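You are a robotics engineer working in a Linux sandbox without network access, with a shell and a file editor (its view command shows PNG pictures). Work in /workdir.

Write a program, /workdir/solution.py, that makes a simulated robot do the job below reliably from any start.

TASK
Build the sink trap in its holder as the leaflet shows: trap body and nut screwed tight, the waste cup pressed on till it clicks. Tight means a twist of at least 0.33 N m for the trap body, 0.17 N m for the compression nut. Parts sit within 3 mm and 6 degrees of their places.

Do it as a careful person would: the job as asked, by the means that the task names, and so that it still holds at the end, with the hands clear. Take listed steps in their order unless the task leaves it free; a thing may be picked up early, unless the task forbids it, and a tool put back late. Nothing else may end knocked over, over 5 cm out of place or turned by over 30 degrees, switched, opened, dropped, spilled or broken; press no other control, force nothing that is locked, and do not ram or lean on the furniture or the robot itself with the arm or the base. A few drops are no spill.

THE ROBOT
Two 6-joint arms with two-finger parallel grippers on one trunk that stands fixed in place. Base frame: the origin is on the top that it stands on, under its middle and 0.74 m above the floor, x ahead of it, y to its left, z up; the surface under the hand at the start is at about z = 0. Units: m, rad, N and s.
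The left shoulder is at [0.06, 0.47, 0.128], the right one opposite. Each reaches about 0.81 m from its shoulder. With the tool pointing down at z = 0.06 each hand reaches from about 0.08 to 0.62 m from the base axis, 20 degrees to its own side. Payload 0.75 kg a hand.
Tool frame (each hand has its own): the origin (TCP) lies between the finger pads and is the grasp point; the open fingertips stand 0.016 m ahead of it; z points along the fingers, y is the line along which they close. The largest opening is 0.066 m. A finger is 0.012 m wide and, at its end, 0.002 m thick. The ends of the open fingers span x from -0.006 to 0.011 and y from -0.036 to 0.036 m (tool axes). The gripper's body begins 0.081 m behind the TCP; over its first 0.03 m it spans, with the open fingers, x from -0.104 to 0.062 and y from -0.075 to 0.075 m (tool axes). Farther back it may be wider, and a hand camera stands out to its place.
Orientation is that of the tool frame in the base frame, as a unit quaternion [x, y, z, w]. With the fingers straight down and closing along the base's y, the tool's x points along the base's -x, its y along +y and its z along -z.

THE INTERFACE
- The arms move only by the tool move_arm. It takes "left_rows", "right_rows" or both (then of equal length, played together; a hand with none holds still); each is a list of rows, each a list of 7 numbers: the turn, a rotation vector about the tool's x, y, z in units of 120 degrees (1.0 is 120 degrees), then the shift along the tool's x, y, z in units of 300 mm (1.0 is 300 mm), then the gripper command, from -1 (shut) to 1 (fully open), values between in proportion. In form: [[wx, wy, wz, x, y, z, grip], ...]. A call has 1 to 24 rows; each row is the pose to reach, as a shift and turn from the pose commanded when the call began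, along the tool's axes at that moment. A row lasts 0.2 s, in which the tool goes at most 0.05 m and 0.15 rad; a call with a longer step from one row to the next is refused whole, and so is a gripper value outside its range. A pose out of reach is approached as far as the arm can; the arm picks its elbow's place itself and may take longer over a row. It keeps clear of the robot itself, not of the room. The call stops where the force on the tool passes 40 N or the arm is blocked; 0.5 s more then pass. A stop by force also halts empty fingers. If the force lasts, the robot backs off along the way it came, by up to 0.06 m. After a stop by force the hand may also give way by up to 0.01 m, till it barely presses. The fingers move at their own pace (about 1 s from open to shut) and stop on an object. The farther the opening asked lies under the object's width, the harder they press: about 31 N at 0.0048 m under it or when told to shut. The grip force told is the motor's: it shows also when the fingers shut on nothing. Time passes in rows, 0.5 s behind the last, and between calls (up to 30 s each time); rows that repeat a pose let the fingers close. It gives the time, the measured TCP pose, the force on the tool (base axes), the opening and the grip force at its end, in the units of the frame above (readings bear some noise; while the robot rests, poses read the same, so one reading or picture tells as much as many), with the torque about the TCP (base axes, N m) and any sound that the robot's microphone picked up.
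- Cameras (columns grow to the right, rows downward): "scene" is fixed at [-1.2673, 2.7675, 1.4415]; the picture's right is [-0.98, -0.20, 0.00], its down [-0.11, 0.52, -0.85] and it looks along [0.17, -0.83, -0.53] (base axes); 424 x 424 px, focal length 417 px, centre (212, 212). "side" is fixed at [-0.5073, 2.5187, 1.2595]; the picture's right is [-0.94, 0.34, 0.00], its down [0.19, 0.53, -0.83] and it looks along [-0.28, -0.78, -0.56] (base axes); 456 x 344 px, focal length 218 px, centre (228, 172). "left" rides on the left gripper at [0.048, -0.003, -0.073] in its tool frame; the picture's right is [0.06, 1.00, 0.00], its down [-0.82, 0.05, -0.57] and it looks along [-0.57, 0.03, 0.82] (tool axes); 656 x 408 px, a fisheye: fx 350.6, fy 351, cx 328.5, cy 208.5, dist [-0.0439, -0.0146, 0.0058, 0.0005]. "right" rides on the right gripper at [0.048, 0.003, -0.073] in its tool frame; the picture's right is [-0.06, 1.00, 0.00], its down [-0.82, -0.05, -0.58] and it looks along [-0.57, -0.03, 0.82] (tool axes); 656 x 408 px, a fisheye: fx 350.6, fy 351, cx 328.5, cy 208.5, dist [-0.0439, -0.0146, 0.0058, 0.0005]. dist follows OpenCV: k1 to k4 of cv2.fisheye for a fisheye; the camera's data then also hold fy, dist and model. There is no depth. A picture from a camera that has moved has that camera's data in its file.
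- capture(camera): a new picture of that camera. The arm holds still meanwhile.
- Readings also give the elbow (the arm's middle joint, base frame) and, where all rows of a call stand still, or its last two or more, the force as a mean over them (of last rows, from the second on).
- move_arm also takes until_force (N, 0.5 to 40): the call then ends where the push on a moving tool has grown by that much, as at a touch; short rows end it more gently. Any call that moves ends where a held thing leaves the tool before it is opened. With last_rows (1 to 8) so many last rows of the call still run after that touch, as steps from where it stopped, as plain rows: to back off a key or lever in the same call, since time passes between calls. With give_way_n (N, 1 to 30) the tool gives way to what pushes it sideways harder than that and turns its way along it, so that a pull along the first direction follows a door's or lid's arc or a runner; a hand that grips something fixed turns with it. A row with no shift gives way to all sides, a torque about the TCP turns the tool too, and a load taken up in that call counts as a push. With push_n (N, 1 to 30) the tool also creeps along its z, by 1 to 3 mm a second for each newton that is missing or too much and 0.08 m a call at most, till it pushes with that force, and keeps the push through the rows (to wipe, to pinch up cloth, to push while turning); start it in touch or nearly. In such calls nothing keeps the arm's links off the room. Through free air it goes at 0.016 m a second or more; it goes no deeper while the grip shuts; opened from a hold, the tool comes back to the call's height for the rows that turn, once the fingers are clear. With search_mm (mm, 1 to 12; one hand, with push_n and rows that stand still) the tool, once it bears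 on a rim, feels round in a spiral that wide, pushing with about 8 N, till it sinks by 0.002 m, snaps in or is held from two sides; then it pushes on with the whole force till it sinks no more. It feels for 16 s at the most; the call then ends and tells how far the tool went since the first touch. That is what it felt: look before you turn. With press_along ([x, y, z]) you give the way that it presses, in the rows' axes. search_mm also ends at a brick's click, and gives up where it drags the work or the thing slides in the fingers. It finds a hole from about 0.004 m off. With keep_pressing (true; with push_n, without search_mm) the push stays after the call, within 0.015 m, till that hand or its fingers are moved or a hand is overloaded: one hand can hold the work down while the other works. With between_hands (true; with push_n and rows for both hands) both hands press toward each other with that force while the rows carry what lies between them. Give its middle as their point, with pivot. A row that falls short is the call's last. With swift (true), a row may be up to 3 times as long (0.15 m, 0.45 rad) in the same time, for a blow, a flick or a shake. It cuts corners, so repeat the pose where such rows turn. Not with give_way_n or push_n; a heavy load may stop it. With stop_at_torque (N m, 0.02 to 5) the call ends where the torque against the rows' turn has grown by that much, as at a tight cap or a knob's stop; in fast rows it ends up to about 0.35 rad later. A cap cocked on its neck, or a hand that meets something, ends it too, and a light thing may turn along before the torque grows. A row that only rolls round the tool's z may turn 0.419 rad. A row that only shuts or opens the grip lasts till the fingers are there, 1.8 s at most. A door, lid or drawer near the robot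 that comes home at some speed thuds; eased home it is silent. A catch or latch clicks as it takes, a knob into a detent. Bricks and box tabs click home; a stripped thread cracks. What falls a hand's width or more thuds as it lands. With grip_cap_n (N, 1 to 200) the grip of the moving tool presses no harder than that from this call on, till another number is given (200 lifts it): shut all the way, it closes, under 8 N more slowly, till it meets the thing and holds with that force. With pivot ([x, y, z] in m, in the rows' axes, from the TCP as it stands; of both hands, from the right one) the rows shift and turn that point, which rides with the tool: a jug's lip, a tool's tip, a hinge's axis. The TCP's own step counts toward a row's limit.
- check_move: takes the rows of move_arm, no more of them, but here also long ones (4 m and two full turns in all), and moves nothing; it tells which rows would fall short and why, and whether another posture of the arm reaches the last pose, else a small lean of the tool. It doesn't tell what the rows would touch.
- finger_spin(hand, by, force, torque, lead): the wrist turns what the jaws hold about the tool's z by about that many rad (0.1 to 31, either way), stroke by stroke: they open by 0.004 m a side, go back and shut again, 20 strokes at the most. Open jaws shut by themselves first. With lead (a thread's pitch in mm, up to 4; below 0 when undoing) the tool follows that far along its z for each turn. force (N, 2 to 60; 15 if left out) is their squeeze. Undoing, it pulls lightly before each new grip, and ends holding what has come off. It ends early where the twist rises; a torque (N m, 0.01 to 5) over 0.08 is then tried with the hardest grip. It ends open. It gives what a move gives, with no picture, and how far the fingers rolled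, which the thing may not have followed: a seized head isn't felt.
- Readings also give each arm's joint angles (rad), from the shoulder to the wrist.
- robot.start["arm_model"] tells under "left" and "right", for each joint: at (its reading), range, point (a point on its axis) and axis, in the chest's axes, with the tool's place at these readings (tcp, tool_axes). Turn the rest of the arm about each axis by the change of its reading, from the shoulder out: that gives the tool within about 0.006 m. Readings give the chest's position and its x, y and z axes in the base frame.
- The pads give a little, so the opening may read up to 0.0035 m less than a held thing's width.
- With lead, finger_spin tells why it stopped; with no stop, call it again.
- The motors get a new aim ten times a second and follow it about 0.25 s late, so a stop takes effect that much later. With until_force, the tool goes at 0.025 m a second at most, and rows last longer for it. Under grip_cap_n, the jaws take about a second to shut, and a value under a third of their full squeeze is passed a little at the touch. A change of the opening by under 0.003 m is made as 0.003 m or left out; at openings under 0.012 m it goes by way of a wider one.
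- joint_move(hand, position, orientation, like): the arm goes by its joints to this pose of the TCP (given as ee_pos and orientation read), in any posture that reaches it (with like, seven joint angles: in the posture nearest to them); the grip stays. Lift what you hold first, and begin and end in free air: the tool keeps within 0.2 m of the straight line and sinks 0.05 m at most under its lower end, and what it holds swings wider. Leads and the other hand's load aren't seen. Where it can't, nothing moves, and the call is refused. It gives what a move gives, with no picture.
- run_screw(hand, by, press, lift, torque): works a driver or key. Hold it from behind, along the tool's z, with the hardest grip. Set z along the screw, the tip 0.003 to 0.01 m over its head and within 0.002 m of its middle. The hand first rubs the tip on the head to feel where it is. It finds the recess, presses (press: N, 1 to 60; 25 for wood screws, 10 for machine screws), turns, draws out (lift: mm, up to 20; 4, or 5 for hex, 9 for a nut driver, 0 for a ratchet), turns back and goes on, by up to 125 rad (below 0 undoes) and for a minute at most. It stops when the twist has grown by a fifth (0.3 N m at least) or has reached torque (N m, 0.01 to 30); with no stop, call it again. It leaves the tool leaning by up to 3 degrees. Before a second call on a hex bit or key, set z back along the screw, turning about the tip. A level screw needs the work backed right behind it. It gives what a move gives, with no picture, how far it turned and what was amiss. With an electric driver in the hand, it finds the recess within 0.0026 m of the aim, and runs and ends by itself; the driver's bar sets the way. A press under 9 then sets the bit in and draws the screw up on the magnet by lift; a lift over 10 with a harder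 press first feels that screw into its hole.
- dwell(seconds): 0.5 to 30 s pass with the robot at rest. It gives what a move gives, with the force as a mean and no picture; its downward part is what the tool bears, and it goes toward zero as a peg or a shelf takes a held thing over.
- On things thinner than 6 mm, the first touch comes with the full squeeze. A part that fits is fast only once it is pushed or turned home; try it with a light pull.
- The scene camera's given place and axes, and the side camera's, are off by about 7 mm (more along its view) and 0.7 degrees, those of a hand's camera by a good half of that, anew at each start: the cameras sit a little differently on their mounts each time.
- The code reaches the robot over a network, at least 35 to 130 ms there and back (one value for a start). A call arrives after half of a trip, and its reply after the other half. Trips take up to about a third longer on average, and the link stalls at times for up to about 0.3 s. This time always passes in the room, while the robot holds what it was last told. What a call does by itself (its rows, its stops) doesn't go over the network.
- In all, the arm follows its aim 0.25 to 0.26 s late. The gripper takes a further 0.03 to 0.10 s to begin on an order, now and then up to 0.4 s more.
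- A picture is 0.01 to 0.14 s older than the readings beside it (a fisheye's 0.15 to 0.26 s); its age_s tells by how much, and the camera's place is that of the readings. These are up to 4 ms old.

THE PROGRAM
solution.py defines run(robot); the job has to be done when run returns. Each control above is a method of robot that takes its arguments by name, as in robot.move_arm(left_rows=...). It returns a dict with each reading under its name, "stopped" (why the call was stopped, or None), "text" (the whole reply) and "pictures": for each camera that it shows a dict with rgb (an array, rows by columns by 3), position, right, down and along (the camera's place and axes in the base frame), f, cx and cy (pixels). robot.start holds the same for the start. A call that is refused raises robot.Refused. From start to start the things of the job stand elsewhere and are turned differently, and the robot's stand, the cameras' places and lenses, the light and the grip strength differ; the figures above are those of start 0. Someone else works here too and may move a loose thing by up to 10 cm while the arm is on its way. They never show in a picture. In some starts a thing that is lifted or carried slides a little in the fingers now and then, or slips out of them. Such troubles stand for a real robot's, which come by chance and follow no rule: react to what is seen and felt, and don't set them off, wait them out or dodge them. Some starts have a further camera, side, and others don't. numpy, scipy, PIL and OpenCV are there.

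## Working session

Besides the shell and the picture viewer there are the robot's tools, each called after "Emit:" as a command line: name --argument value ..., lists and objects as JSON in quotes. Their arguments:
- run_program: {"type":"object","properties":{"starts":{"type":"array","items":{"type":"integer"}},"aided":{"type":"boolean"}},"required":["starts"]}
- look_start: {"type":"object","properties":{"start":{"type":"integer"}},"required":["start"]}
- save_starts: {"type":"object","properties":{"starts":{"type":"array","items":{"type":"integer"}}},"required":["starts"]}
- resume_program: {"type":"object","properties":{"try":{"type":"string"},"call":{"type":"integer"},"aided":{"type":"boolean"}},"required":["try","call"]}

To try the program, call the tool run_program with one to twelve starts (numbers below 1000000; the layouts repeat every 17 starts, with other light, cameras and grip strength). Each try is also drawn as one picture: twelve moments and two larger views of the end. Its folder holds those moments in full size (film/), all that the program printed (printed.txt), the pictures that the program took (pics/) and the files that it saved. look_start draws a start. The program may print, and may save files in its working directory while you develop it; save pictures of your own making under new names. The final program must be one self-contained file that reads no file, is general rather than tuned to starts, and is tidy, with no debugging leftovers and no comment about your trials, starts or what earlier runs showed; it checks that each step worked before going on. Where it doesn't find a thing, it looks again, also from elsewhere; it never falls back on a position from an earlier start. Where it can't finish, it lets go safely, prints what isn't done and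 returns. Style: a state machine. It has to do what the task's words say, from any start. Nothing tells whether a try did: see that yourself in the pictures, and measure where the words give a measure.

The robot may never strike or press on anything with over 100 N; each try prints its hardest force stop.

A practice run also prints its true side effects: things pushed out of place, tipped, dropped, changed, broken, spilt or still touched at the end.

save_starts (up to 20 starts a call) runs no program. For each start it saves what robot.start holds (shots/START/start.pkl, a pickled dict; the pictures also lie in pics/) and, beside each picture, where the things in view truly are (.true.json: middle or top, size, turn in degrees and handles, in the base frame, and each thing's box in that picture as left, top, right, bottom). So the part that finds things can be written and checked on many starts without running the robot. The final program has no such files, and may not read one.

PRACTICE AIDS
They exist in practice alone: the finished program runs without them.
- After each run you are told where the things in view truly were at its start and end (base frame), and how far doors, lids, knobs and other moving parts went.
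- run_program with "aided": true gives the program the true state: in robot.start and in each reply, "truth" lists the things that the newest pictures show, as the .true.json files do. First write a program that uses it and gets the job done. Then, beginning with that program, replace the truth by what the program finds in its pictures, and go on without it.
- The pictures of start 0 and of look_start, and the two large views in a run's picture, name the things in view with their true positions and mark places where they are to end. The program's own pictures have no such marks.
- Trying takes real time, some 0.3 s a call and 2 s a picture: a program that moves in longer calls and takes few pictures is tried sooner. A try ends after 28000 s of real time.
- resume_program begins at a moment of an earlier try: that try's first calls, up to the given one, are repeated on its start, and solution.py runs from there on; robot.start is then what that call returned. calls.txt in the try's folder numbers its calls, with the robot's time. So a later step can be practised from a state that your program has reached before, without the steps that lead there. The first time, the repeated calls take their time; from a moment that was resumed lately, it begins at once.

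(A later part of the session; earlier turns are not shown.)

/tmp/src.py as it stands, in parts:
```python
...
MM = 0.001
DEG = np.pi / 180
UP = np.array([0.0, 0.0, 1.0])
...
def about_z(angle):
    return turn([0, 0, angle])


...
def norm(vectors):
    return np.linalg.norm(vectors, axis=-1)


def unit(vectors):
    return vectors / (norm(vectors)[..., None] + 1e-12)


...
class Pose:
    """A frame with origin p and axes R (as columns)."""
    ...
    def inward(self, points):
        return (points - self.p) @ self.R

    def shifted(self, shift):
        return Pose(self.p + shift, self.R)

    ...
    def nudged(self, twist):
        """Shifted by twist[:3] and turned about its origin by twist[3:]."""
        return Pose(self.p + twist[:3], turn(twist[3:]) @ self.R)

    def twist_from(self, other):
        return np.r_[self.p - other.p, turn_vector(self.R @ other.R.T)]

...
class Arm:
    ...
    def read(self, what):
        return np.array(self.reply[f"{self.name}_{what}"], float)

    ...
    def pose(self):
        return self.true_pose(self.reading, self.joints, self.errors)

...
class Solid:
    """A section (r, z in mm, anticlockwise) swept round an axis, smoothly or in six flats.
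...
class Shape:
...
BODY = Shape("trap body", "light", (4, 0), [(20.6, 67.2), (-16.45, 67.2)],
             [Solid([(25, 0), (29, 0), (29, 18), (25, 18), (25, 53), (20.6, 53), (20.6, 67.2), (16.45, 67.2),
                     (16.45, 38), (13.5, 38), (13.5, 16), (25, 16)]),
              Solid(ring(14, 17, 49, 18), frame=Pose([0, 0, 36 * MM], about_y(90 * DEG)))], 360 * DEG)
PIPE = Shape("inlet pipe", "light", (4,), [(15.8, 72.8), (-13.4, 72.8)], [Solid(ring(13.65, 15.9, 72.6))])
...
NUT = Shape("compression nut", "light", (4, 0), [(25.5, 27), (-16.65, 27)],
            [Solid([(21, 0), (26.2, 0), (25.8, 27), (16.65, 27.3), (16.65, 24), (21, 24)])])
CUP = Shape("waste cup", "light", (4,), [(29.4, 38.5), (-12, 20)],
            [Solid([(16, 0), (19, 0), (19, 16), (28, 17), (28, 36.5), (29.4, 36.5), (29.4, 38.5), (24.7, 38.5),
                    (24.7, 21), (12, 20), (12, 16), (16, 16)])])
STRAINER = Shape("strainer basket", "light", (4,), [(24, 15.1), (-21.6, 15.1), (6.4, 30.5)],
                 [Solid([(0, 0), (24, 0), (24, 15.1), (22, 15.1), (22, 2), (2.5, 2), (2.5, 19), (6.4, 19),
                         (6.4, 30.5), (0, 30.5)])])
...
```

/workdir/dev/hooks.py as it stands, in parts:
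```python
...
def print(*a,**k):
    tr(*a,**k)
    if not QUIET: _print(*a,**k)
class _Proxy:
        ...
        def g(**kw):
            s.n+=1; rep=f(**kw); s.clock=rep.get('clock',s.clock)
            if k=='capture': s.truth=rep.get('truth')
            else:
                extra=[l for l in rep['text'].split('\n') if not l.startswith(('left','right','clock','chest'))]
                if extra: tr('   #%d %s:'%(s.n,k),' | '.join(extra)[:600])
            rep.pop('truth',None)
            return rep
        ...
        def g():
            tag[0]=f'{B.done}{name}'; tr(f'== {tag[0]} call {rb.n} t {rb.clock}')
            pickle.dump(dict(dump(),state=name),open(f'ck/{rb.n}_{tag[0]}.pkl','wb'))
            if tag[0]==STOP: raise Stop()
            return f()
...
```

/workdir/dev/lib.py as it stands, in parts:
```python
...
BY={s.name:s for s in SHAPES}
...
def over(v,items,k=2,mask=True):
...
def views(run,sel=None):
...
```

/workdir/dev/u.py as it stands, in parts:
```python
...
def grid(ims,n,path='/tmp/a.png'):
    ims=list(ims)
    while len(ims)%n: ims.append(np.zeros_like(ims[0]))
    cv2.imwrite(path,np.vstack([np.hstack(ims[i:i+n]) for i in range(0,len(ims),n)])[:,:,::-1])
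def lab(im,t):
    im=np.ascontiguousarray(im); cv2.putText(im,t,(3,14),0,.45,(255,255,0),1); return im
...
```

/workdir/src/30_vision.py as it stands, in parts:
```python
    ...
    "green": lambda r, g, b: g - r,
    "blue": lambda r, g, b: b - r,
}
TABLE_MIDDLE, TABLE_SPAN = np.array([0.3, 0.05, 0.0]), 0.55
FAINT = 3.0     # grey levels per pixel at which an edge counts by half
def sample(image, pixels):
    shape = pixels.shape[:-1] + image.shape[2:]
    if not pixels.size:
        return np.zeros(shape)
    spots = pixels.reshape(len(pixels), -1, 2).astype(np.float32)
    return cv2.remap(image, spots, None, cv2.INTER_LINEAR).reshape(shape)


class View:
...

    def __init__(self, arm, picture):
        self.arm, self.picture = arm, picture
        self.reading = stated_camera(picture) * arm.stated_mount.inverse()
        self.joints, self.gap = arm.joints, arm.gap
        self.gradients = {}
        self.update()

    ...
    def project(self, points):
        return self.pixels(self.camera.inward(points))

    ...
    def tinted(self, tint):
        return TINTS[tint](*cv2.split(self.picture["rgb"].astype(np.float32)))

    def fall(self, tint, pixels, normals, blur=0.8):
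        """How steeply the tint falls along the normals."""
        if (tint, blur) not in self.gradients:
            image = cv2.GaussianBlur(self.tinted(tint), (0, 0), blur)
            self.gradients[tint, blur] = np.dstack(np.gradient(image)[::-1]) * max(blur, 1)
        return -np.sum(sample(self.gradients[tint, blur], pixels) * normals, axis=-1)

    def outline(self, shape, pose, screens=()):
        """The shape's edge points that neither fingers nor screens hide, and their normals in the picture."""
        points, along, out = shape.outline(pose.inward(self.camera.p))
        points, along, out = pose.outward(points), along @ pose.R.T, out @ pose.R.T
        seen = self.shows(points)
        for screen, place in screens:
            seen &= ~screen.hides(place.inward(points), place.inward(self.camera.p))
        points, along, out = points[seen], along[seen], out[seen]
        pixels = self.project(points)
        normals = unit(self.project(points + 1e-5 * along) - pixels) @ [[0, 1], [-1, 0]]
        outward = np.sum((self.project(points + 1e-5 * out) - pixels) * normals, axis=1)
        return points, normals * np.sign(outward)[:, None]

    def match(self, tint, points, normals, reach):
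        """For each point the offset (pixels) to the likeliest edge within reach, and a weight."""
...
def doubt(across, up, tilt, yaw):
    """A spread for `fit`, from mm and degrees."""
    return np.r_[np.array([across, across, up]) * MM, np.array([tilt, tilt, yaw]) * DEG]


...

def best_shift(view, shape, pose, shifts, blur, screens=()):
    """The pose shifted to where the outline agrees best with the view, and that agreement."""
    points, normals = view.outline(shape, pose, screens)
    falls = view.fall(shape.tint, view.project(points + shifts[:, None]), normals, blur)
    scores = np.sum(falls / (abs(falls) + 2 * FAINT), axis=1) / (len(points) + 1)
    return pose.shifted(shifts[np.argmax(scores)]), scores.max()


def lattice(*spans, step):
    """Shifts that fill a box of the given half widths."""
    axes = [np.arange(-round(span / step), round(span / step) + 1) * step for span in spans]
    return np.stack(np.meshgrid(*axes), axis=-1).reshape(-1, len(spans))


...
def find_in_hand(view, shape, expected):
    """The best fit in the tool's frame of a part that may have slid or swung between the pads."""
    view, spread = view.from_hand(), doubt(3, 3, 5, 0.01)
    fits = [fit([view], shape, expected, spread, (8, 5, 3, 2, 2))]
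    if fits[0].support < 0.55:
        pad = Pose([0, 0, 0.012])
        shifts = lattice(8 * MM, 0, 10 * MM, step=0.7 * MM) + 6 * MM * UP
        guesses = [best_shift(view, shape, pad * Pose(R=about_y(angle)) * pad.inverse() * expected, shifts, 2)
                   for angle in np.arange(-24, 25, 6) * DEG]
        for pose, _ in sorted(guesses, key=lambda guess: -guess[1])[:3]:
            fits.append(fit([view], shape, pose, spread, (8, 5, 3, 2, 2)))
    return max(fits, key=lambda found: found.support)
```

View /tmp/a.png

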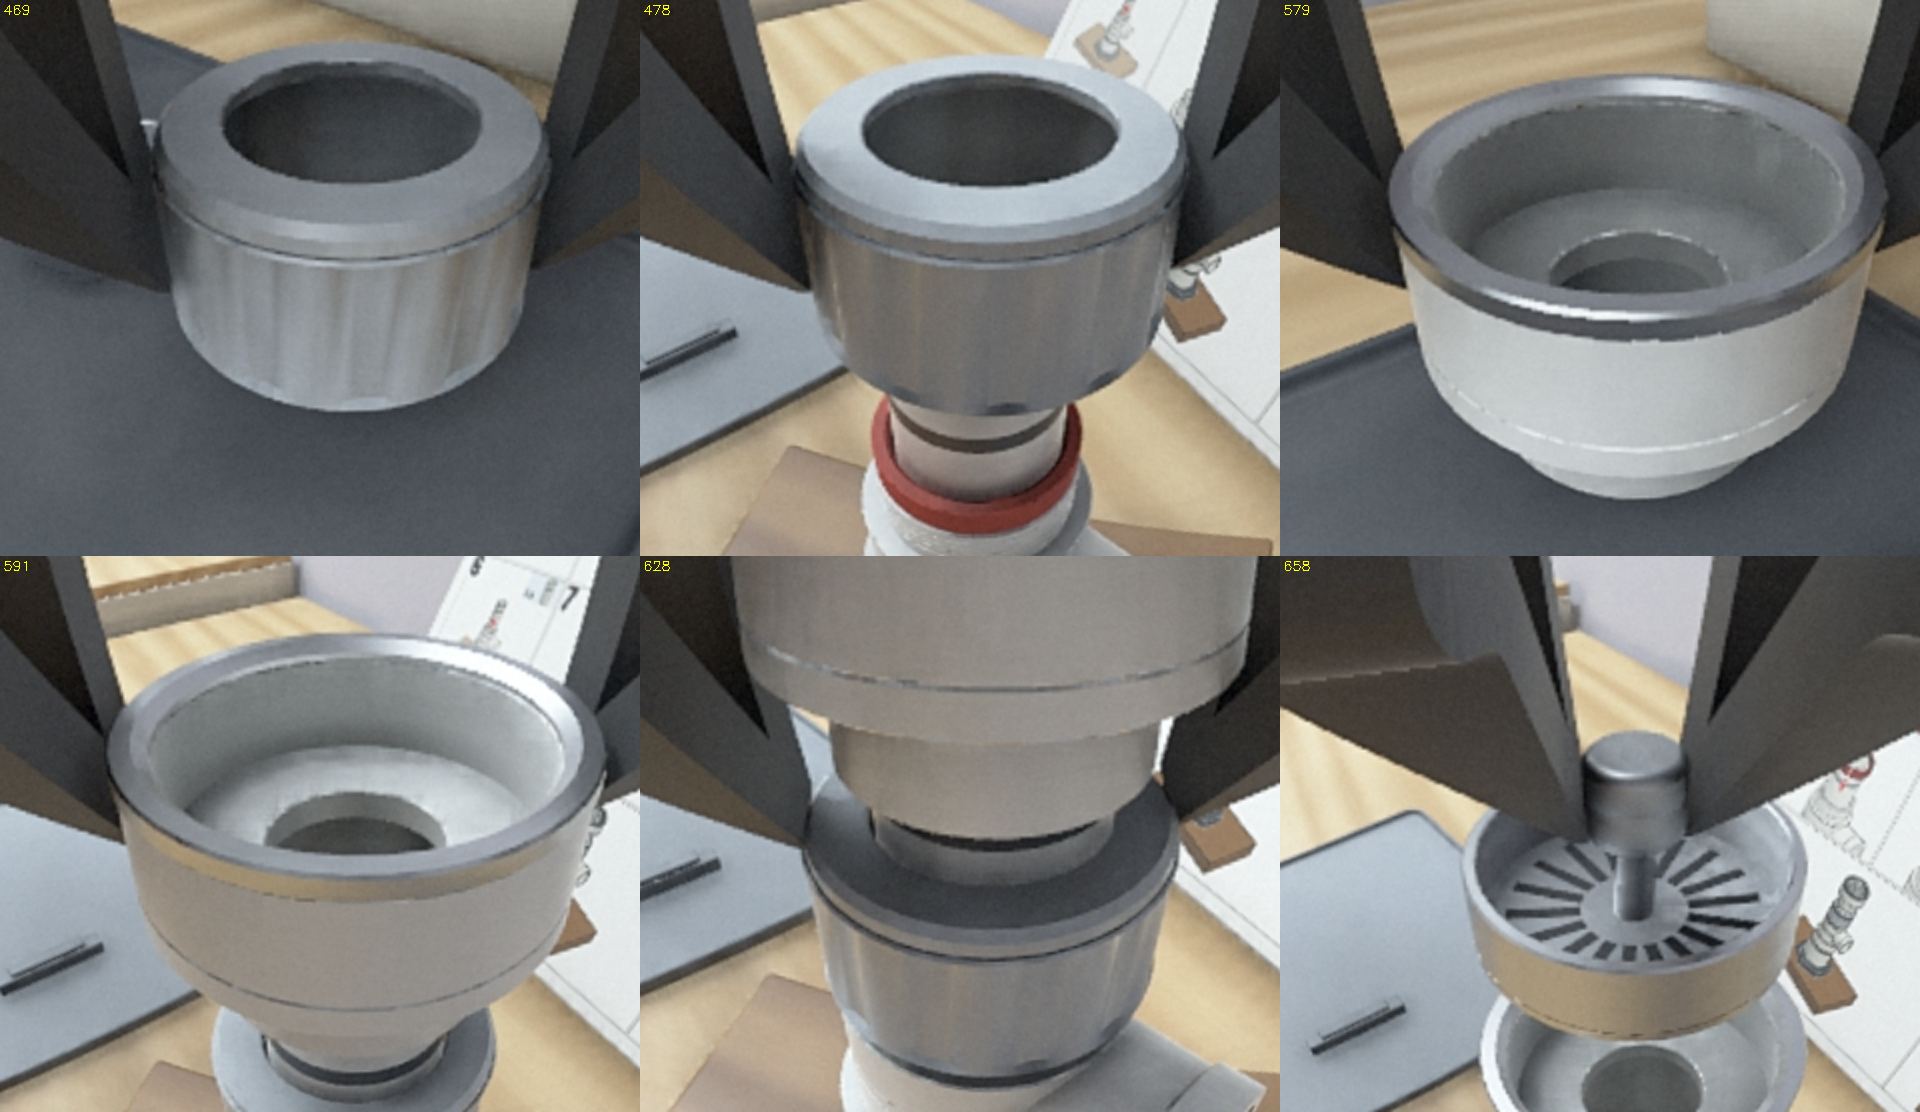

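```bash
cd /workdir; awk '/== 4set/,/== 4release/' runs/018_start0/trace.txt | sed 's/  */ /g' | cut -c1-150; awk '/== 8set/,/== 8release/' runs/018_start0/trace.txt | sed 's/  */ /g' | cut -c1-130 | head -42
```

```text
== 4set call 299 t 389.6
 s 300 [ 0.7 0.3 16.7] [-0.3 -1.1 -0.5] [ -5.8 -11.8 -6.5]
 s 301 [ 0.9 -1. 15.3] [-0.4 -0.6 -0.6] [ 5.5 11.2 4.7]
 s 302 [-0.6 -0.1 6.4] [-0.6 -0.1 -0.3] [ 9.8 17.4 5.4]
 s 303 [-0.5 0.1 3.4] [-0.5 0.1 -0.3] [ 9.1 18.7 5.5]
 s 304 [-0.3 0.1 0.4] [-0.5 0.1 -0.3] [ 9.1 18.8 5.5]
 view 305 [('t pipe', [0.346, 0.062], [0.145, 0.22], 2, -73.0), ('p body', [0.348, 0.051], [0.076, 0.144], 0, -79.0)]
held 0.0307 0.59 [-0.08 -0.02 -0.06 0.03 -0.11 -0. ]
 s 306 [-0.1 0.2 29.9] [0. 0.1 0.1] [ 9.4 18.2 5. ]
 s 307 [-0.2 0.2 26.2] [-0. 0.2 0.2] [10.4 17.9 5.6]
 s 308 [ 0.5 0.2 23.4] [0. 0.1 0.1] [ 8.5 17.9 5.4]
 s 309 [ 0.9 0.3 20.8] [ 0.1 -0.1 0.1] [ 8.4 16.8 5.2]
 s 310 [ 0.8 0. 17.3] [ 0.1 -0. 0. ] [ 8.8 18.4 3.6]
 s 311 [ 1.1 0.4 14.6] [ 0.1 -0. 0.2] [ 9.8 17.9 5.7]
 s 312 [ 0.9 0.3 12.6] [ 0.1 -0. 0.1] [ 8.3 17.4 4.2]
 s 313 [ 0.9 -0. 9.4] [ 0.1 -0. 0.1] [ 8.6 18.1 4.8]
 s 314 [ 0.7 -0.3 5.9] [-0. -0.1 0. ] [ 9.5 16.7 4.3]
 s 315 [0.8 0. 3.8] [ 0.1 -0.1 -0.1] [ 9.2 16.2 4.4]
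 s 316 [ 0.5 -0.2 1.3] [ 0.1 -0.1 -0.2] [ 8.2 15.3 3.8]
 s 317 [ 0.6 -0.1 1.2] [ 0.2 -0.2 -0.2] [ 8.6 16.6 3.7]
 s 318 [ 0.6 -0.1 1.2] [ 0.3 -0.3 -0.2] [ 6.8 14.1 4.2]
 s 319 [0.8 0. 1.1] [ 0.3 -0.4 -0. ] [1.3 4.2 2.2]
 s 320 [ 0.6 -0.2 1.2] [ 0.2 -0.3 0.1] [ 0.3 -0.3 -1.5]
 s 321 [ 0.7 -0.4 1.2] [ 0.2 -0.3 0.1] [-2.2 -4.3 -2.6]
 s 322 [ 0. -0.7 1.3] [ 0.2 -0.2 0.1] [-4.8 -8.2 -2.5]
 s 323 [ 0.1 -0.5 1.1] [ 0.2 -0.2 0.1] [2.9 4.6 3.8]
 s 324 [1. 0.3 1.2] [ 0.3 -0.4 -0. ] [3.1 4.9 4.4]
 s 325 [1.5 1.7 1.1] [ 0.7 -0.6 0. ] [ 4.8 8.7 11.1]
left 1.0500324527574212
 view 326 [('t pipe', [0.348, 0.063], [0.114, 0.188], 1, -73.0), ('p body', [0.349, 0.052], [0.076, 0.145], 1, -79.0)]
held 0.0307 0.4 [-0.27 -0.2 0.29 0.23 -0.09 -0. ]
== 4release call 326 t 409.4
== 8set call 581 t 719.3
 s 582 [-0.4 1.4 17.1] [-0.3 0.2 0.1] [ 8.4 15.8 4.6]
 s 583 [-0.6 0.4 13.4] [-0.5 0.3 -0.1] [ 7.9 15.3 5.4]
 s 584 [ 0.4 -0.1 11.3] [-0.3 0.3 -0.2] [ 7.2 15.6 4.4]
 s 585 [ 0.1 -0.8 8.8] [-0.3 0.1 0.3] [ 7.8 16.2 5. ]
 s 586 [-0.6 0.1 5.8] [0.1 0.2 0.3] [ 8. 16.5 4.9]
 s 587 [ 1.2 -0.6 3.7] [ 0. -0. -0.3] [ 7.9 14.8 3.8]
 s 588 [ 0.5 -0.5 1.2] [-0.1 -0.1 -0.3] [ 5.7 12.2 2.9]
 s 589 [ 0.3 -0.2 1. ] [ 0.2 -0.1 -0.1] [ 7.1 13.3 4.2]
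 s 590 [-0.9 -0.1 -1.9] [0.1 0.2 0.2] [4. 5.9 2.7]
 view 591 [('t pipe', [0.346, 0.06], [0.114, 0.187], 0, -74.0), ('te cup', [0.343, 0.056], [0.187, 0.226], 1, 9.0)]
held 0.0564 0.24 [ 1.48 -0.8 3.61 1.33 -0.25 0. ]
 s 592 [-0.8 0.2 18. ] [ 0.2 -0. 0.2] [ 5.8 10.3 2. ]
 s 593 [-0.6 1. 17.9] [0.3 0. 0.1] [ 7.6 14.1 4.8]
 s 594 [-0.4 1.3 17.7] [ 0.7 -0.3 0.1] [ 6.1 13.2 6. ]
 s 595 [-0.3 1.4 17.6] [ 1. -0.4 -0. ] [ 5.4 12. 7.2]
 s 596 [-0.1 1.6 17.5] [ 1.3 -0.6 0.1] [ 6. 11.6 8.1]
 s 597 [-0.3 -0.2 13.2] [ 0.8 -0.4 0. ] [2.6 6.3 3.7]
 s 598 [-0.8 -1.2 7.8] [ 0.4 -0.2 0.1] [ 0.5 -0.4 2.2]
 s 599 [-0.6 -1.4 4.2] [ 0.3 -0.3 0.1] [2. 3.9 5.9]
 s 600 [ 0.1 -0.2 4.4] [ 0.7 -0.4 0. ] [1.1 1.9 6.7]
 s 601 [0.2 0.1 3.7] [ 0.7 -0.4 0. ] [1.2 2.8 7.3]
 s 602 [0.7 1.5 3.5] [ 1. -0.5 -0. ] [ 4. 7.1 11.4]
left 3.5348384597888582
 view 603 [('t pipe', [0.345, 0.059], [0.113, 0.188], 3, -71.0), ('te cup', [0.344, 0.057], [0.171, 0.213], 3, 9.0)]
held 0.0563 0.24 [ 2.09 -0.74 2.54 2.34 -0.05 0. ]
== 8press call 603 t 735.1
 s 604 [ 0.5 0.7 19.6] [ 0.2 -0.1 -0. ] [ 4.5 8.9 12.6]
 s 605 [ 0.3 0.3 19.6] [ 0.4 -0.2 0. ] [ 5.2 10.7 11.4]
 s 606 [ 0.2 0.2 20. ] [ 0.6 -0.3 -0.1] [ 4.5 9.3 12.2]
 s 607 [ 0.3 0.5 20. ] [ 0.9 -0.3 -0. ] [-0.8 -0.3 9.9]
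 s 608 [ 0.6 1. 19.9] [ 1.1 -0.5 -0. ] [-0.1 -1.6 12.2]
 s 609 [ 0.6 0.9 19.9] [ 1. -0.5 -0.1] [ 3.4 6.2 15.9]
 s 610 [ 0.7 1.1 19.8] [ 1.1 -0.5 -0. ] [-0.2 0.1 13.5]
 s 611 [ 0.6 0.9 19.8] [ 1.1 -0.5 -0. ] [ 3.6 5.8 17.9]
 s 612 [ 0.9 1.4 19.7] [ 1.2 -0.7 -0. ] [ 4.6 7.6 19.2]
 s 613 [ 0.6 0.8 19.6] [ 1. -0.6 -0. ] [ 2.6 3.8 17.2]
 s 614 [ 0.6 0.8 19.6] [ 1. -0.6 -0. ] [ 2. 3. 18.1]
 s 615 [ 0.7 0.9 18.8] [ 1.1 -0.6 -0. ] [ 0. -1.5 17.9]
 s 616 [ 0.2 0.4 18.5] [ 1. -0.6 -0. ] [ 0. -1.2 18.2]
 s 617 [ 0.1 0.5 18.4] [ 1.1 -0.5 0.1] [ 2. 2.1 19.5]
 s 618 [ 0.1 0.5 18.2] [ 1.1 -0.5 0.1] [ 0.8 -1.4 19.5]
```

```bash
cd /workdir; python3 - <<'P'
import re
s=open('src/30_vision.py').read()
old=s[s.index('    def fall(self'):s.index('    def outline(self, shape')]
new='''    def slope(self, tint, pixels, normals, blur):
        if (tint, blur) not in self.gradients:
            image = cv2.GaussianBlur(self.tinted(tint), (0, 0), blur) * max(blur, 1)
            self.gradients[tint, blur] = np.gradient(image, axis=(1, 0))
        slopes = np.stack([sample(part, pixels) for part in self.gradients[tint, blur]], axis=-1)
        return np.sum(slopes * (normals[..., None, :] if tint == "any" else normals), axis=-1)

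    def fall(self, tint, pixels, normals, blur=0.8):
        """How steeply the tint falls along the normals.  In a close-up any edge may be a light part's."""
        fall = -self.slope(tint, pixels, normals, blur)
        if tint == "light" and self.close_up:
            return 0.2 * fall + 0.8 * norm(self.slope("any", pixels, normals, blur)) / np.sqrt(3)
        return fall

'''
s=s.replace(old,new)
s=s.replace('''    "blue": lambda r, g, b: b - r,
''','''    "blue": lambda r, g, b: b - r,
    "any": lambda r, g, b: np.dstack([r, g, b]),
''')
s=s.replace('''    def __init__(self, arm, picture):
        self.arm, self.picture = arm, picture
''','''    def __init__(self, arm, picture, close_up=False):
        self.arm, self.picture, self.close_up = arm, picture, close_up
''')
open('src/30_vision.py','w').write(s)
P
cat > dev/ref.py <<'P'
# ref.py: refine a section on close views
from lib import *
def tpose(v,name):
    t=v.T[name]; sh=BY[name]
    c=np.array(t['centre'],float)
    if name=='trap body': c=c-about_z(np.radians(t['yaw']))@[.01,0,0]
    return Pose(c-UP*sh.height/2,about_z(t.get('yaw',0)*DEG))
def refine(sh,sec,V,poses,fixed=(),its=8,extra=(),hexagonal=False):
    sec=np.array(sec,float); sec0=sec.copy()
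    for it in range(its):
        S=Shape(sh.name,sh.tint,sh.levels,sh.marks,[Solid(sec,hexagonal)]+list(extra),sh.period)
        reach=[10,7,5,4,3,2,2,2,2,2][it]
        n=len(sec); N=2*n+6*len(V); H=np.zeros((N,N)); g=np.zeros(N); sup=np.zeros((n,2)); sv=[]
        w=np.ones((n,2))/1.0**2
        for f in fixed: w[f]=1e6
        w[sec0[:,0]==0]=1e6
        H[:2*n,:2*n]=np.diag(w.ravel()*(1 if it>1 else 1e3)); g[:2*n]=np.diag(H)[:2*n]*(sec0-sec).ravel()
        for k,(v,p) in enumerate(zip(V,poses)):
            P,Nn=v.outline(S,p,getattr(v,'screens',())); o,ww=v.match(S.tint,P,Nn,reach); ww=ww/(1+(2.5*o/reach)**2)
            mv=v.project(P[:,None]+1e-5*np.eye(3))-v.project(P)[:,None]; sl=np.sum(mv*Nn[:,None],2)/1e-5
            L=p.inward(P)/MM; rz=np.c_[norm(L[:,:2]),L[:,2]]; d=norm(rz[:,None]-sec); ci=d.argmin(1); ok=d.min(1)<.02
            J=np.zeros((len(P),N)); J[:,2*n+6*k:2*n+6*k+6]=np.c_[sl*MM,np.cross(P-p.p,sl)*DEG]
            rad=unit(L*[1,1,0])@p.R.T; i=np.arange(len(P))
            J[i,2*ci]=np.sum(sl*rad,1)*MM*(ok|(abs(rz[:,0]-sec[ci,0])<.5)); J[i,2*ci+1]=sl@p.R[:,2]*MM*ok
            H+=(J.T*ww)@J; g+=(J.T*ww)@o; j=np.arange(2*n+6*k,2*n+6*k+6); H[j,j]+=[.3,.3,.3,.3,.3,1e4 if not sh.period else .1]
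            np.add.at(sup,ci[ok],np.c_[ww,ww*0+1][ok]); sv.append(ww.mean())
        x=np.linalg.solve(H,g); sec+=x[:2*n].reshape(n,2)
        poses=[p.nudged(x[2*n+6*k:2*n+6*k+6]*doubt(1,1,1,1)) for k,p in enumerate(poses)]
    for a,b,s in zip(sec0,sec,sup): print(a,b.round(1),'%.2f %d'%(s[0]/max(s[1],1),s[1]))
    print(np.round(sv,2))
    return S,poses
def showfit(S,V,poses,k=2,c=3):
    ims=[]
    for v,p in zip(V,poses):
        im=over(v,[(S,p)],k,mask=False); u=v.project(p.p+p.R[:,2]*S.height/2)
        x=int(np.clip(u[0]-160,0,656-320)); y=int(np.clip(u[1]-130,0,408-260))
        ims.append(lab(im[int(y*k):int(y*k)+int(260*k),int(x*k):int(x*k)+int(320*k)][::-1,::-1],str(v.n)))
    grid(ims,c)
def cv(run,sel):
    V=views(run,sel)
    for v in V: v.close_up=True
    return V
P
cd dev; OMP_NUM_THREADS=1 python3 -c "
from ref import *
V=cv('018',[454,469,471,478]); P=[tpose(v,NUT.name) for v in V]
S,P=refine(NUT,[(21,0),(25,0),(26,1),(26,26.5),(25,27.5),(17,27.5),(16.5,27),(16.5,24),(21,24)],V,P,fixed=[(1,1),(3,0),(4,1)])
for v,p in zip(V,P): print(p.twist_from(tpose(v,NUT.name))/doubt(1,1,1,1))
showfit(S,V,P,c=4,k=1.5); os.rename('/tmp/a.png','/tmp/b.png')
V=cv('018',[563,579,581,591,603,635,637]); P=[tpose(v,CUP.name) for v in V]
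S,P=refine(CUP,[(16,0),(19,0),(19,17),(28.5,17),(28.5,36),(29.5,36),(29.5,38.2),(28.7,39),(25.5,39),(24.7,38.2),(24.7,21),(12,21),(12,17),(16,17)],V,P,fixed=[(1,1),(6,0),(7,1)])
for v,p in zip(V,P): print(p.twist_from(tpose(v,CUP.name))/doubt(1,1,1,1))
showfit(S,V,P,c=4,k=1.5)
cv2.imwrite('/tmp/a.png',np.vstack([cv2.imread('/tmp/b.png'),cv2.imread('/tmp/a.png')]))
"
```

```text
[21.  0.] [21.3  0.5] 0.53 17
[25.  0.] [25.  0.] 0.00 0
[26.  1.] [26.2  0.2] 0.57 104
[26.  26.5] [26.  25.5] 0.58 24
[25.  27.5] [24.6 27.5] 0.59 109
[17.  27.5] [17.  27.6] 0.39 31
[16.5 27. ] [16.8 27.4] 0.56 135
[16.5 24. ] [17.4 25. ] 0.32 86
[21. 24.] [21. 24.] 0.00 0
[0.77 0.77 0.14 0.31]
[ 3.2253 -1.2767 -0.7044 -0.0596 -0.1651  0.001 ]
[ 2.6676 -1.2696 -0.7124 -0.5198  0.2472 -0.0028]
[ 2.9477  0.0564 -1.7345 -2.7459  0.1629 -0.0141]
[ 3.7228 -1.8457 -1.011  -4.2114 -3.1219 -0.0631]
[16.  0.] [16.6  0.4] 0.10 33
[19.  0.] [19.1 -0. ] 0.36 90
[19. 17.] [19. 17.] 0.00 0
[28.5 17. ] [28.3 16.4] 0.18 165
[28.5 36. ] [28.5 36. ] 0.00 0
[29.5 36. ] [29.4 35.8] 0.27 137
[29.5 38.2] [29.5 37.3] 0.40 29
[28.7 39. ] [28.9 39. ] 0.52 228
[25.5 39. ] [25.5 38.3] 0.17 72
[24.7 38.2] [25.1 37.9] 0.35 70
[24.7 21. ] [24.7 21. ] 0.00 0
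[12. 21.] [11.7 21.4] 0.42 136
[12. 17.] [11.9 16.9] 0.35 85
[16. 17.] [16. 17.] 0.00 0
[0.63 0.46 0.17 0.22 0.24 0.35 0.31]
[ 2.6291 -1.4553  0.5971  1.4236 -0.6387 -0.0559]
[ 2.0951 -1.5672  0.2421 -1.4499 -0.8265  0.0143]
[-1.4068 -0.6386  1.1411  0.6308  1.9466 -0.0022]
[ 2.1209 -0.5028 -1.3566 -2.9113 -0.8632  0.0068]
[ 1.615  -1.335   0.0629 -1.7834 -0.5062  0.015 ]
[ 3.3996 -5.0166  0.5278 -6.3399 -3.2011 -0.0187]
[ 2.1095  5.3325 -8.8161 -1.0382  3.3427 -0.0124]
```

View /tmp/a.png

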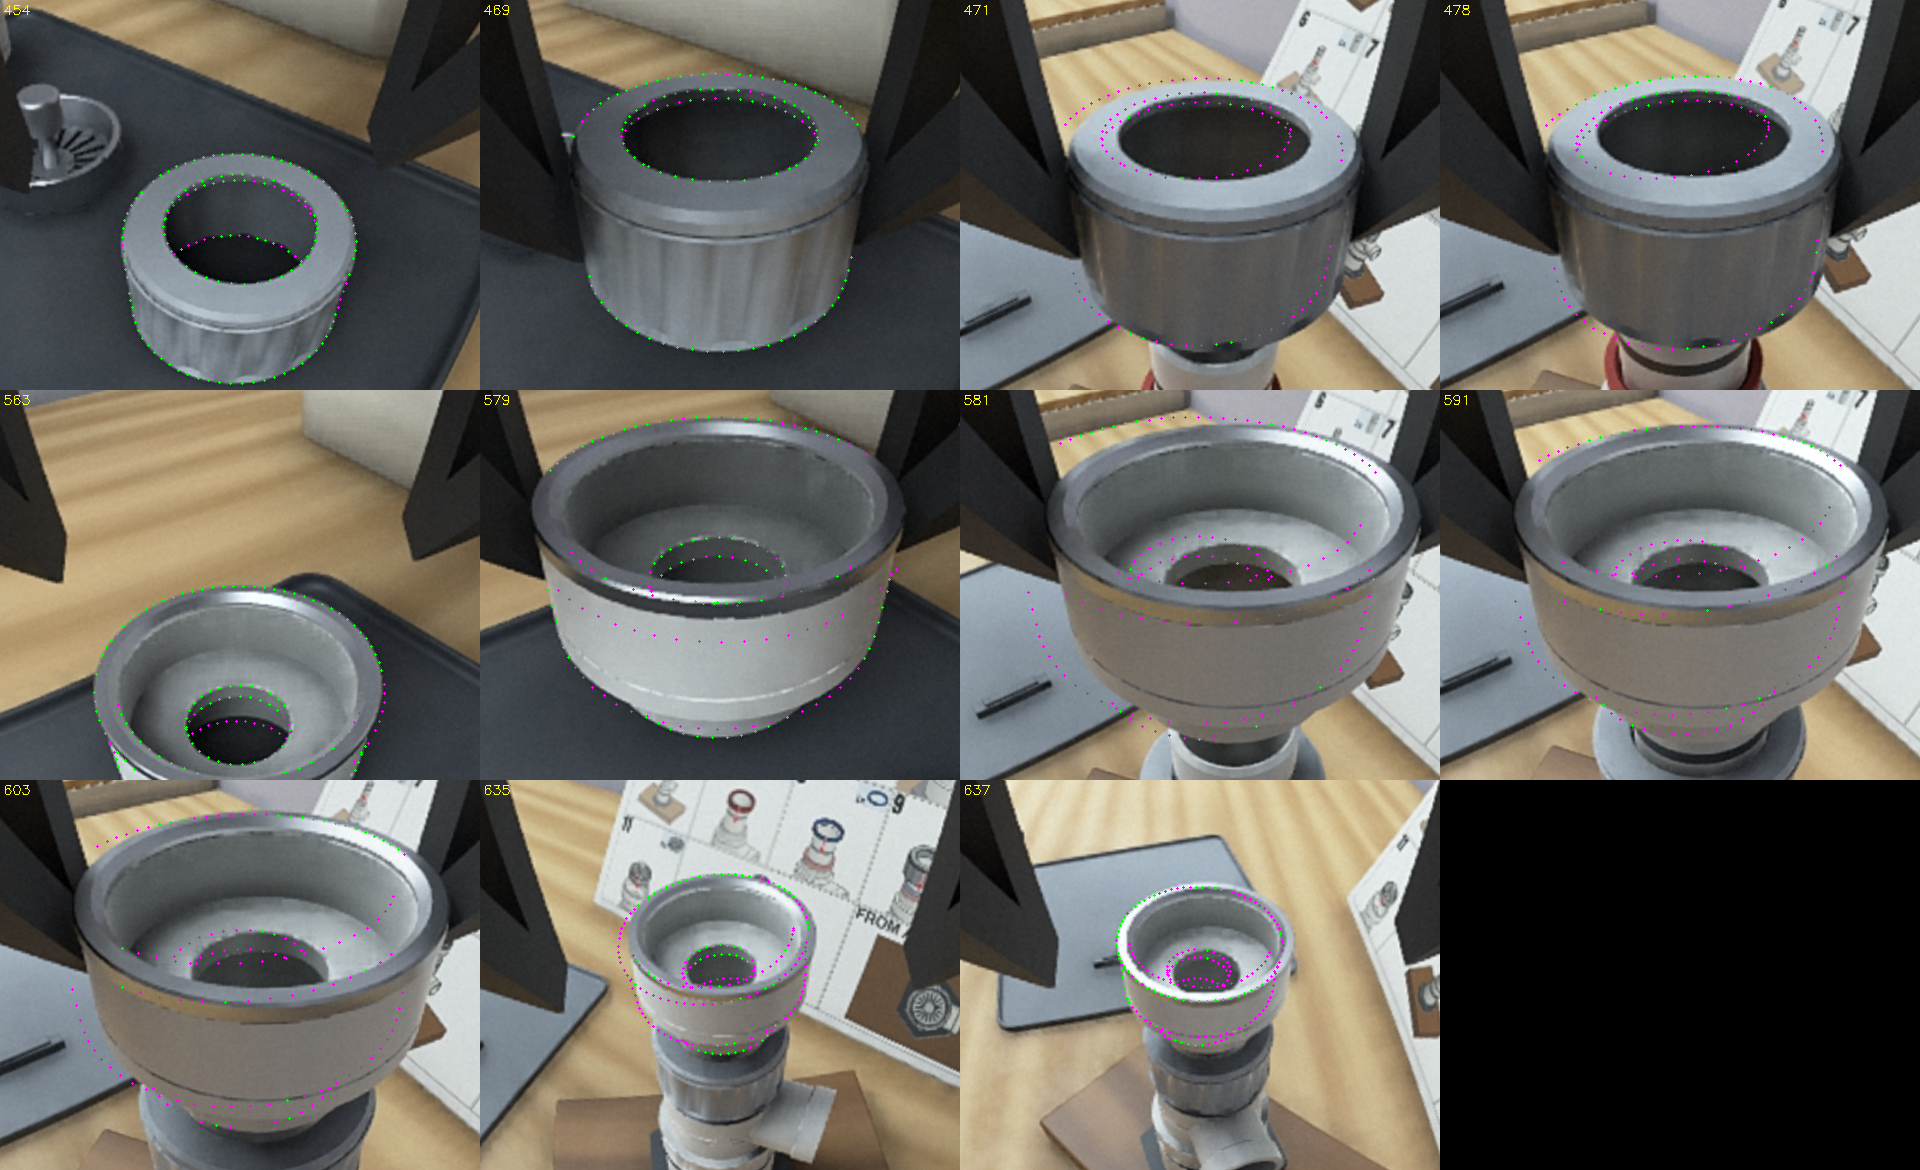

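```bash
cd /workdir; python3 - <<'P'
s=open('src/30_vision.py').read()
old=s[s.index('def best_shift('):s.index('def lattice(')]
new='''def best_shift(views, shape, pose, shifts, blur, screens=()):
    """The pose shifted to where the outline agrees best with the views, and that agreement (-1 to 1)."""
    scores, count = np.zeros(len(shifts)), 1
    for view in views:
        points, normals = view.outline(shape, pose, screens)
        falls = view.fall(shape.tint, view.project(points + shifts[:, None]), normals, blur)
        scores += np.sum(falls / (abs(falls) + 2 * FAINT), axis=1)
        count += len(points)
    return pose.shifted(shifts[np.argmax(scores)]), scores.max() / count


'''
s=s.replace(old,new).replace('best_shift(view, shape, pad','best_shift([view], shape, pad')
open('src/30_vision.py','w').write(s)
s=open('src/40_calib.py').read().replace('best_shift(view,','best_shift([view],'); open('src/40_calib.py','w').write(s)
P
cat >> dev/ref.py <<'P'
def init(V,sh,off):
    P=[]
    for v in V:
        p=tpose(v,sh.name).shifted(np.array(off)*MM)
        p,_=best_shift([v],sh,p,lattice(3*MM,3*MM,2*MM,step=.5*MM),1.5); P.append(p)
    return P
def mk(sh,sec,*extra): return Shape(sh.name,sh.tint,sh.levels,sh.marks,[Solid(sec),*extra],sh.period)
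P
cd dev; OMP_NUM_THREADS=1 python3 -c "
from ref import *
np.set_printoptions(precision=1)
sec=[(21,0),(26.1,0),(26.1,25.8),(24.6,27.6),(16.8,27.6),(16.8,25),(21,25)]
V=cv('018',[454,469,471,478]); P=init(V,mk(NUT,sec),[3,-1.3,-.7])
S,P=refine(NUT,sec,V,P,fixed=[(1,1),(2,0),(3,1)])
for v,p in zip(V,P): print(p.twist_from(tpose(v,NUT.name))/doubt(1,1,1,1))
showfit(S,V,P,c=4,k=1.5); os.rename('/tmp/a.png','/tmp/b.png')
sec=[(16.3,0),(19,0),(19,17),(28.3,17),(28.3,36.8),(29.5,36.8),(29.5,38.2),(28.7,39),(26,39),(24.9,37.5),(24.9,21),(11.8,21),(11.8,17),(16.3,17)]
V=cv('018',[563,579,581,591,603,635,637]); P=init(V,mk(CUP,sec),[3,-1.3,-.7])
S,P=refine(CUP,sec,V,P,fixed=[(1,1),(6,0),(7,1)])
for v,p in zip(V,P): print(p.twist_from(tpose(v,CUP.name))/doubt(1,1,1,1))
showfit(S,V,P,c=4,k=1.5)
cv2.imwrite('/tmp/a.png',np.vstack([cv2.imread('/tmp/b.png'),cv2.imread('/tmp/a.png')]))
"
```

```text
[21.  0.] [21.3  0.5] 0.54 17
[26.1  0. ] [26.3 -0. ] 0.82 104
[26.1 25.8] [26.1 25.4] 0.81 19
[24.6 27.6] [24.5 27.6] 0.83 111
[16.8 27.6] [16.8 27.4] 0.88 168
[16.8 25. ] [17.4 25. ] 0.55 87
[21. 25.] [21. 25.] 0.00 0
[0.8 0.8 0.8 0.8]
[ 3.4 -1.5 -0.9 -0.1 -0.2 -0. ]
[ 2.9 -1.5 -0.8 -0.5  0.3  0. ]
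[ 4.3 -3.1 -1.3 -3.   1.3  0. ]
[ 5.1 -2.5 -1.1 -1.7  1.   0. ]
[16.3  0. ] [17.3  0.7] 0.30 30
[19.  0.] [20.  0.] 0.62 93
[19. 17.] [19. 17.] 0.00 0
[28.3 17. ] [28.7 16.1] 0.66 169
[28.3 36.8] [28.3 36.8] 0.00 0
[29.5 36.8] [29.  35.7] 0.39 130
[29.5 38.2] [29.5 38.4] 0.71 245
[28.7 39. ] [28.6 39. ] 0.59 142
[26. 39.] [26.2 38.5] 0.56 86
[24.9 37.5] [24.8 36.8] 0.49 58
[24.9 21. ] [24.9 21. ] 0.00 0
[11.8 21. ] [11.8 20.8] 0.79 136
[11.8 17. ] [12.  16.2] 0.63 90
[16.3 17. ] [16.3 17. ] 0.00 0
[0.7 0.7 0.7 0.6 0.5 0.7 0.5]
[ 3.4 -2.7 -0.3 -0.1  0.3  0. ]
[ 2.1 -1.7  0.8 -0.3  1.6 -0. ]
[ 4.6 -3.  -0.8 -0.4  0.5 -0. ]
[ 4.  -3.  -0.9 -0.1  0.4  0. ]
[ 4.5 -2.7 -0.2  1.5 -0.4  0. ]
[ 4.  -3.4 -0.3 -1.   0.1 -0. ]
[ 5.1 -3.8 -1.  -1.2  0.  -0. ]
```

View /tmp/a.png

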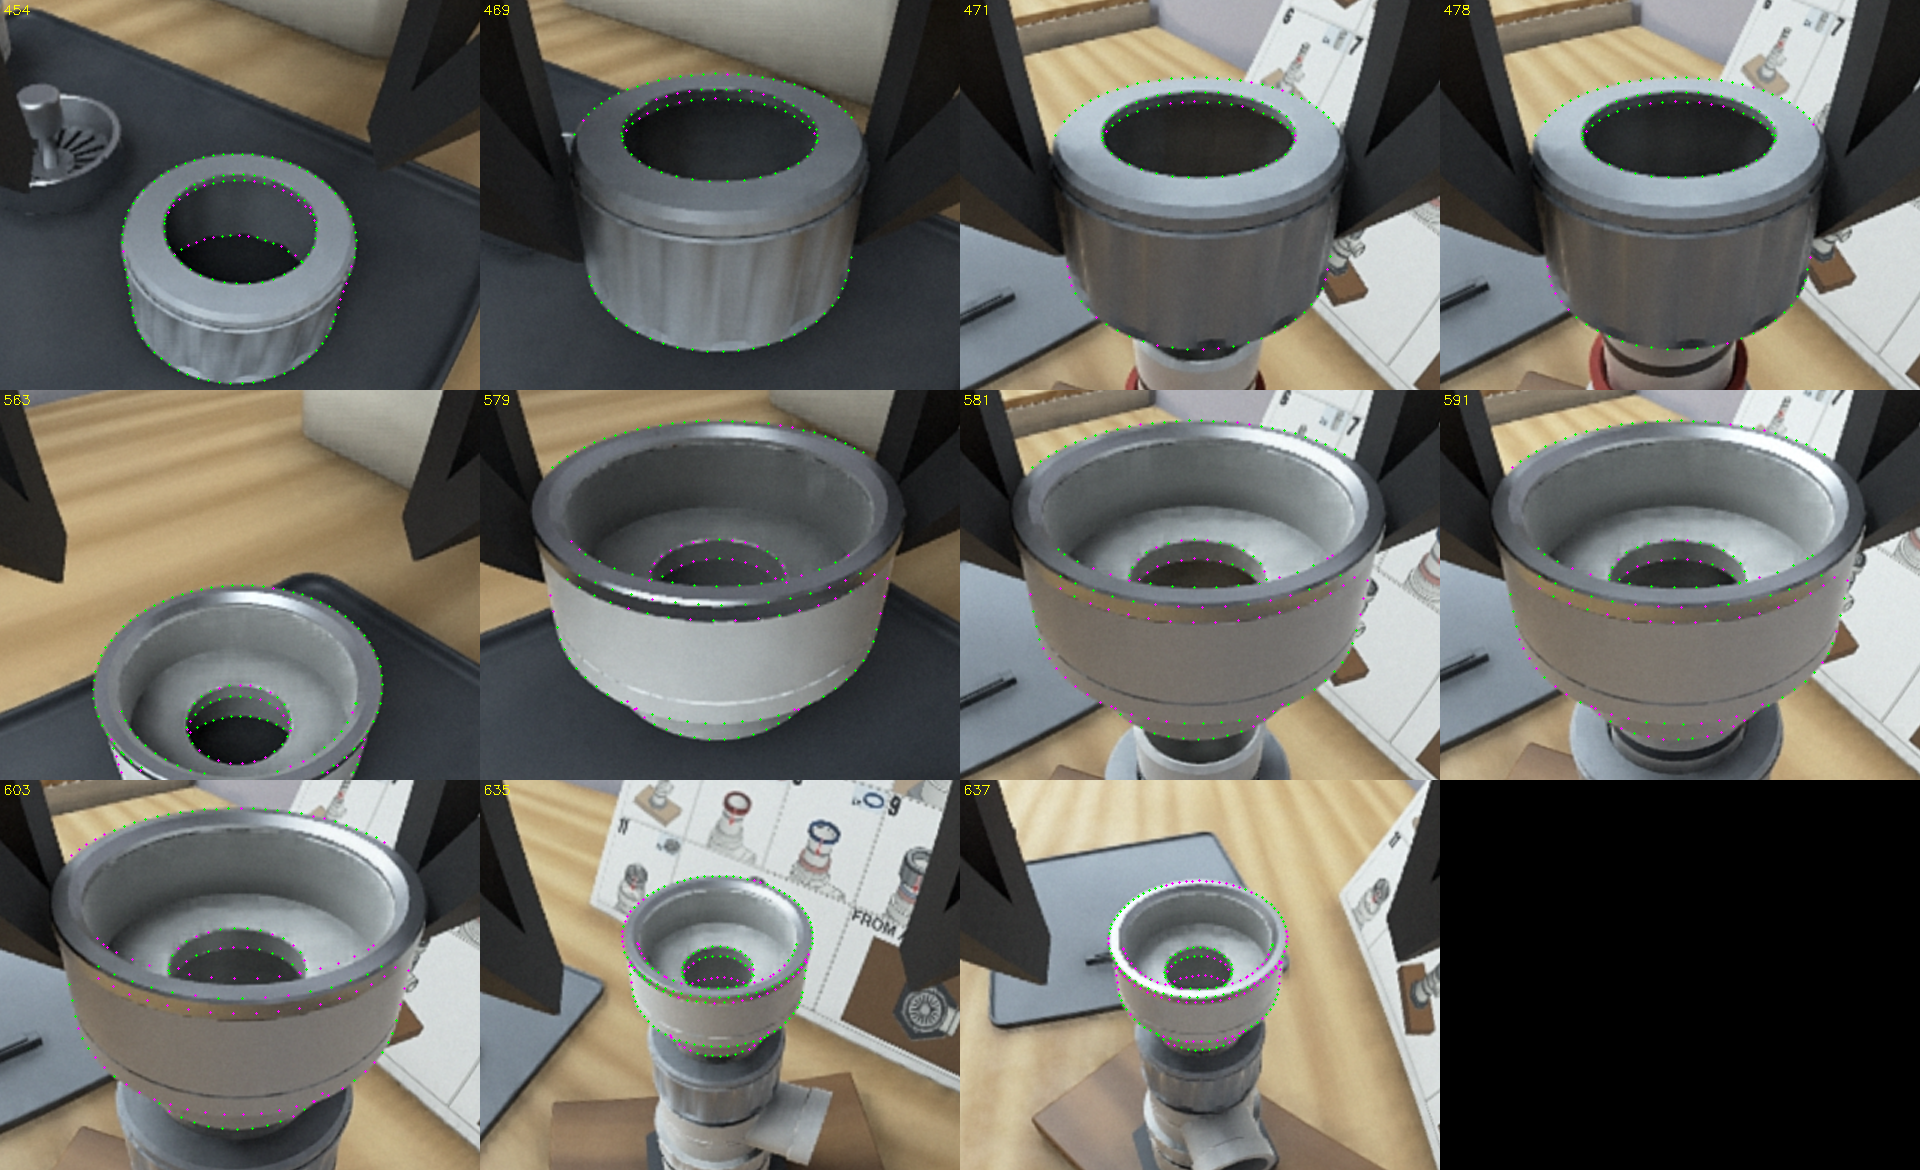

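```bash
cd /workdir/dev; OMP_NUM_THREADS=1 python3 -c "
from ref import *
for r in ('010_start0','011','015','016'): print(r,[(v.n,v.tag) for v in views(r,lambda d:'survey' not in d['tag'])])
np.set_printoptions(precision=1)
sec=[(13.5,0),(16,0),(16,72),(15.2,73),(13.5,73)]
V=cv('018',[279,297,299,305,330,332]); P=init(V,mk(PIPE,sec),[4,-2,-.7])
for v in V[-2:]: v.screens=[(BODY,v.B.places[BODY])]
S,P=refine(PIPE,sec,V,P,fixed=[(1,1),(1,0),(3,1)])
for v,p in zip(V,P): print(p.twist_from(tpose(v,PIPE.name))/doubt(1,1,1,1))
showfit(S,V,P,c=6,k=1); os.rename('/tmp/a.png','/tmp/b.png')
sec=[(0, 0), (24, 0), (24, 15.1), (22, 15.1), (22, 2), (2.5, 2), (2.5, 19), (6.4, 19),(6.4, 30.),(5.4,31), (0, 31)]
V=cv('018',[640,656,658,660,686,688]); P=init(V,mk(STRAINER,sec),[4,-2,-.7])
for v in V[-2:]: v.screens=[(CUP,v.B.places[CUP])]
S,P=refine(STRAINER,sec,V,P,fixed=[(1,1),(1,0),(9,1)])
for v,p in zip(V,P): print(p.twist_from(tpose(v,STRAINER.name))/doubt(1,1,1,1))
showfit(S,V,P,c=6,k=1)
cv2.imwrite('/tmp/a.png',np.vstack([cv2.imread('/tmp/b.png'),cv2.imread('/tmp/a.png')]))
"
```

```text
010_start0 []
011 [(48, '0pick'), (50, '0pick'), (52, '0pick'), (63, '0pick'), (65, '0carry'), (67, '0carry'), (78, '0set'), (83, '0set'), (87, '0release'), (89, '0release'), (91, '1pick'), (102, '1pick'), (104, '1carry'), (106, '1carry'), (114, '1set'), (127, '1set'), (131, '1release'), (133, '1release'), (135, '2pick')]
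015 [(135, '2pick'), (149, '2pick'), (151, '2carry'), (161, '2set'), (164, '2set'), (169, '2release'), (171, '2release'), (173, '3pick'), (188, '3pick'), (190, '3carry'), (196, '3set'), (199, '3set')]
016 [(190, '3carry'), (200, '3set'), (206, '3set'), (208, '3set'), (226, '3set'), (236, '3set'), (246, '3set'), (256, '3set'), (266, '3set'), (269, '3set')]
[13.5  0. ] [13.5  0. ] 0.00 0
[16.  0.] [16.  0.] 0.81 51
[16. 72.] [15.8 71.5] 0.78 25
[15.2 73. ] [14.9 73. ] 0.32 87
[13.5 73. ] [13.6 72.6] 0.60 188
[0.8 0.5 0.5 0.5 0.7 0.8]
[ 4.  -3.7  0.5 -0.2 -0.4 -0. ]
[ 2.7 -3.1  1.4  1.3  1.4  0. ]
[ 5.7 -4.6  0.8 -1.7 -0.9 -0. ]
[ 4.8 -3.9  0.3 -1.7  0.7  0. ]
[ 5.4 -3.4  1.1 -0.2 -0.7 -0. ]
[ 5.1 -5.8  1.8 -1.   0.1 -0. ]
[0. 0.] [0. 0.] 0.00 0
[24.  0.] [24.  0.] 0.42 81
[24.  15.1] [24.3 14.3] 0.72 260
[22.  15.1] [22.4 14. ] 0.69 252
[22.  2.] [22.  2.] 0.00 0
[2.5 2. ] [2.4 2. ] 0.00 0
[ 2.5 19. ] [ 3. 19.] 0.00 0
[ 6.4 19. ] [ 7.2 18.1] 0.41 37
[ 6.4 30. ] [ 6.3 29.3] 0.61 34
[ 5.4 31. ] [ 3.4 31. ] 0.87 7
[ 0. 31.] [ 0. 31.] 0.00 0
[0.7 0.5 0.6 0.6 0.6 0.8]
[ 4.6 -2.6 -0.6 -0.2  0.2  0. ]
[ 4.5 -3.2  0.5 -1.9 -0.3  0. ]
[ 5.3 -2.2 -0.4 -1.4  1.1  0. ]
[ 5.7 -1.7 -1.  -1.4  1.2  0. ]
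[ 4.3 -4.7  2.3 -3.2 -1.7 -0. ]
[ 5.4 -0.1 -2.3 -0.5 -0.5  0. ]
```

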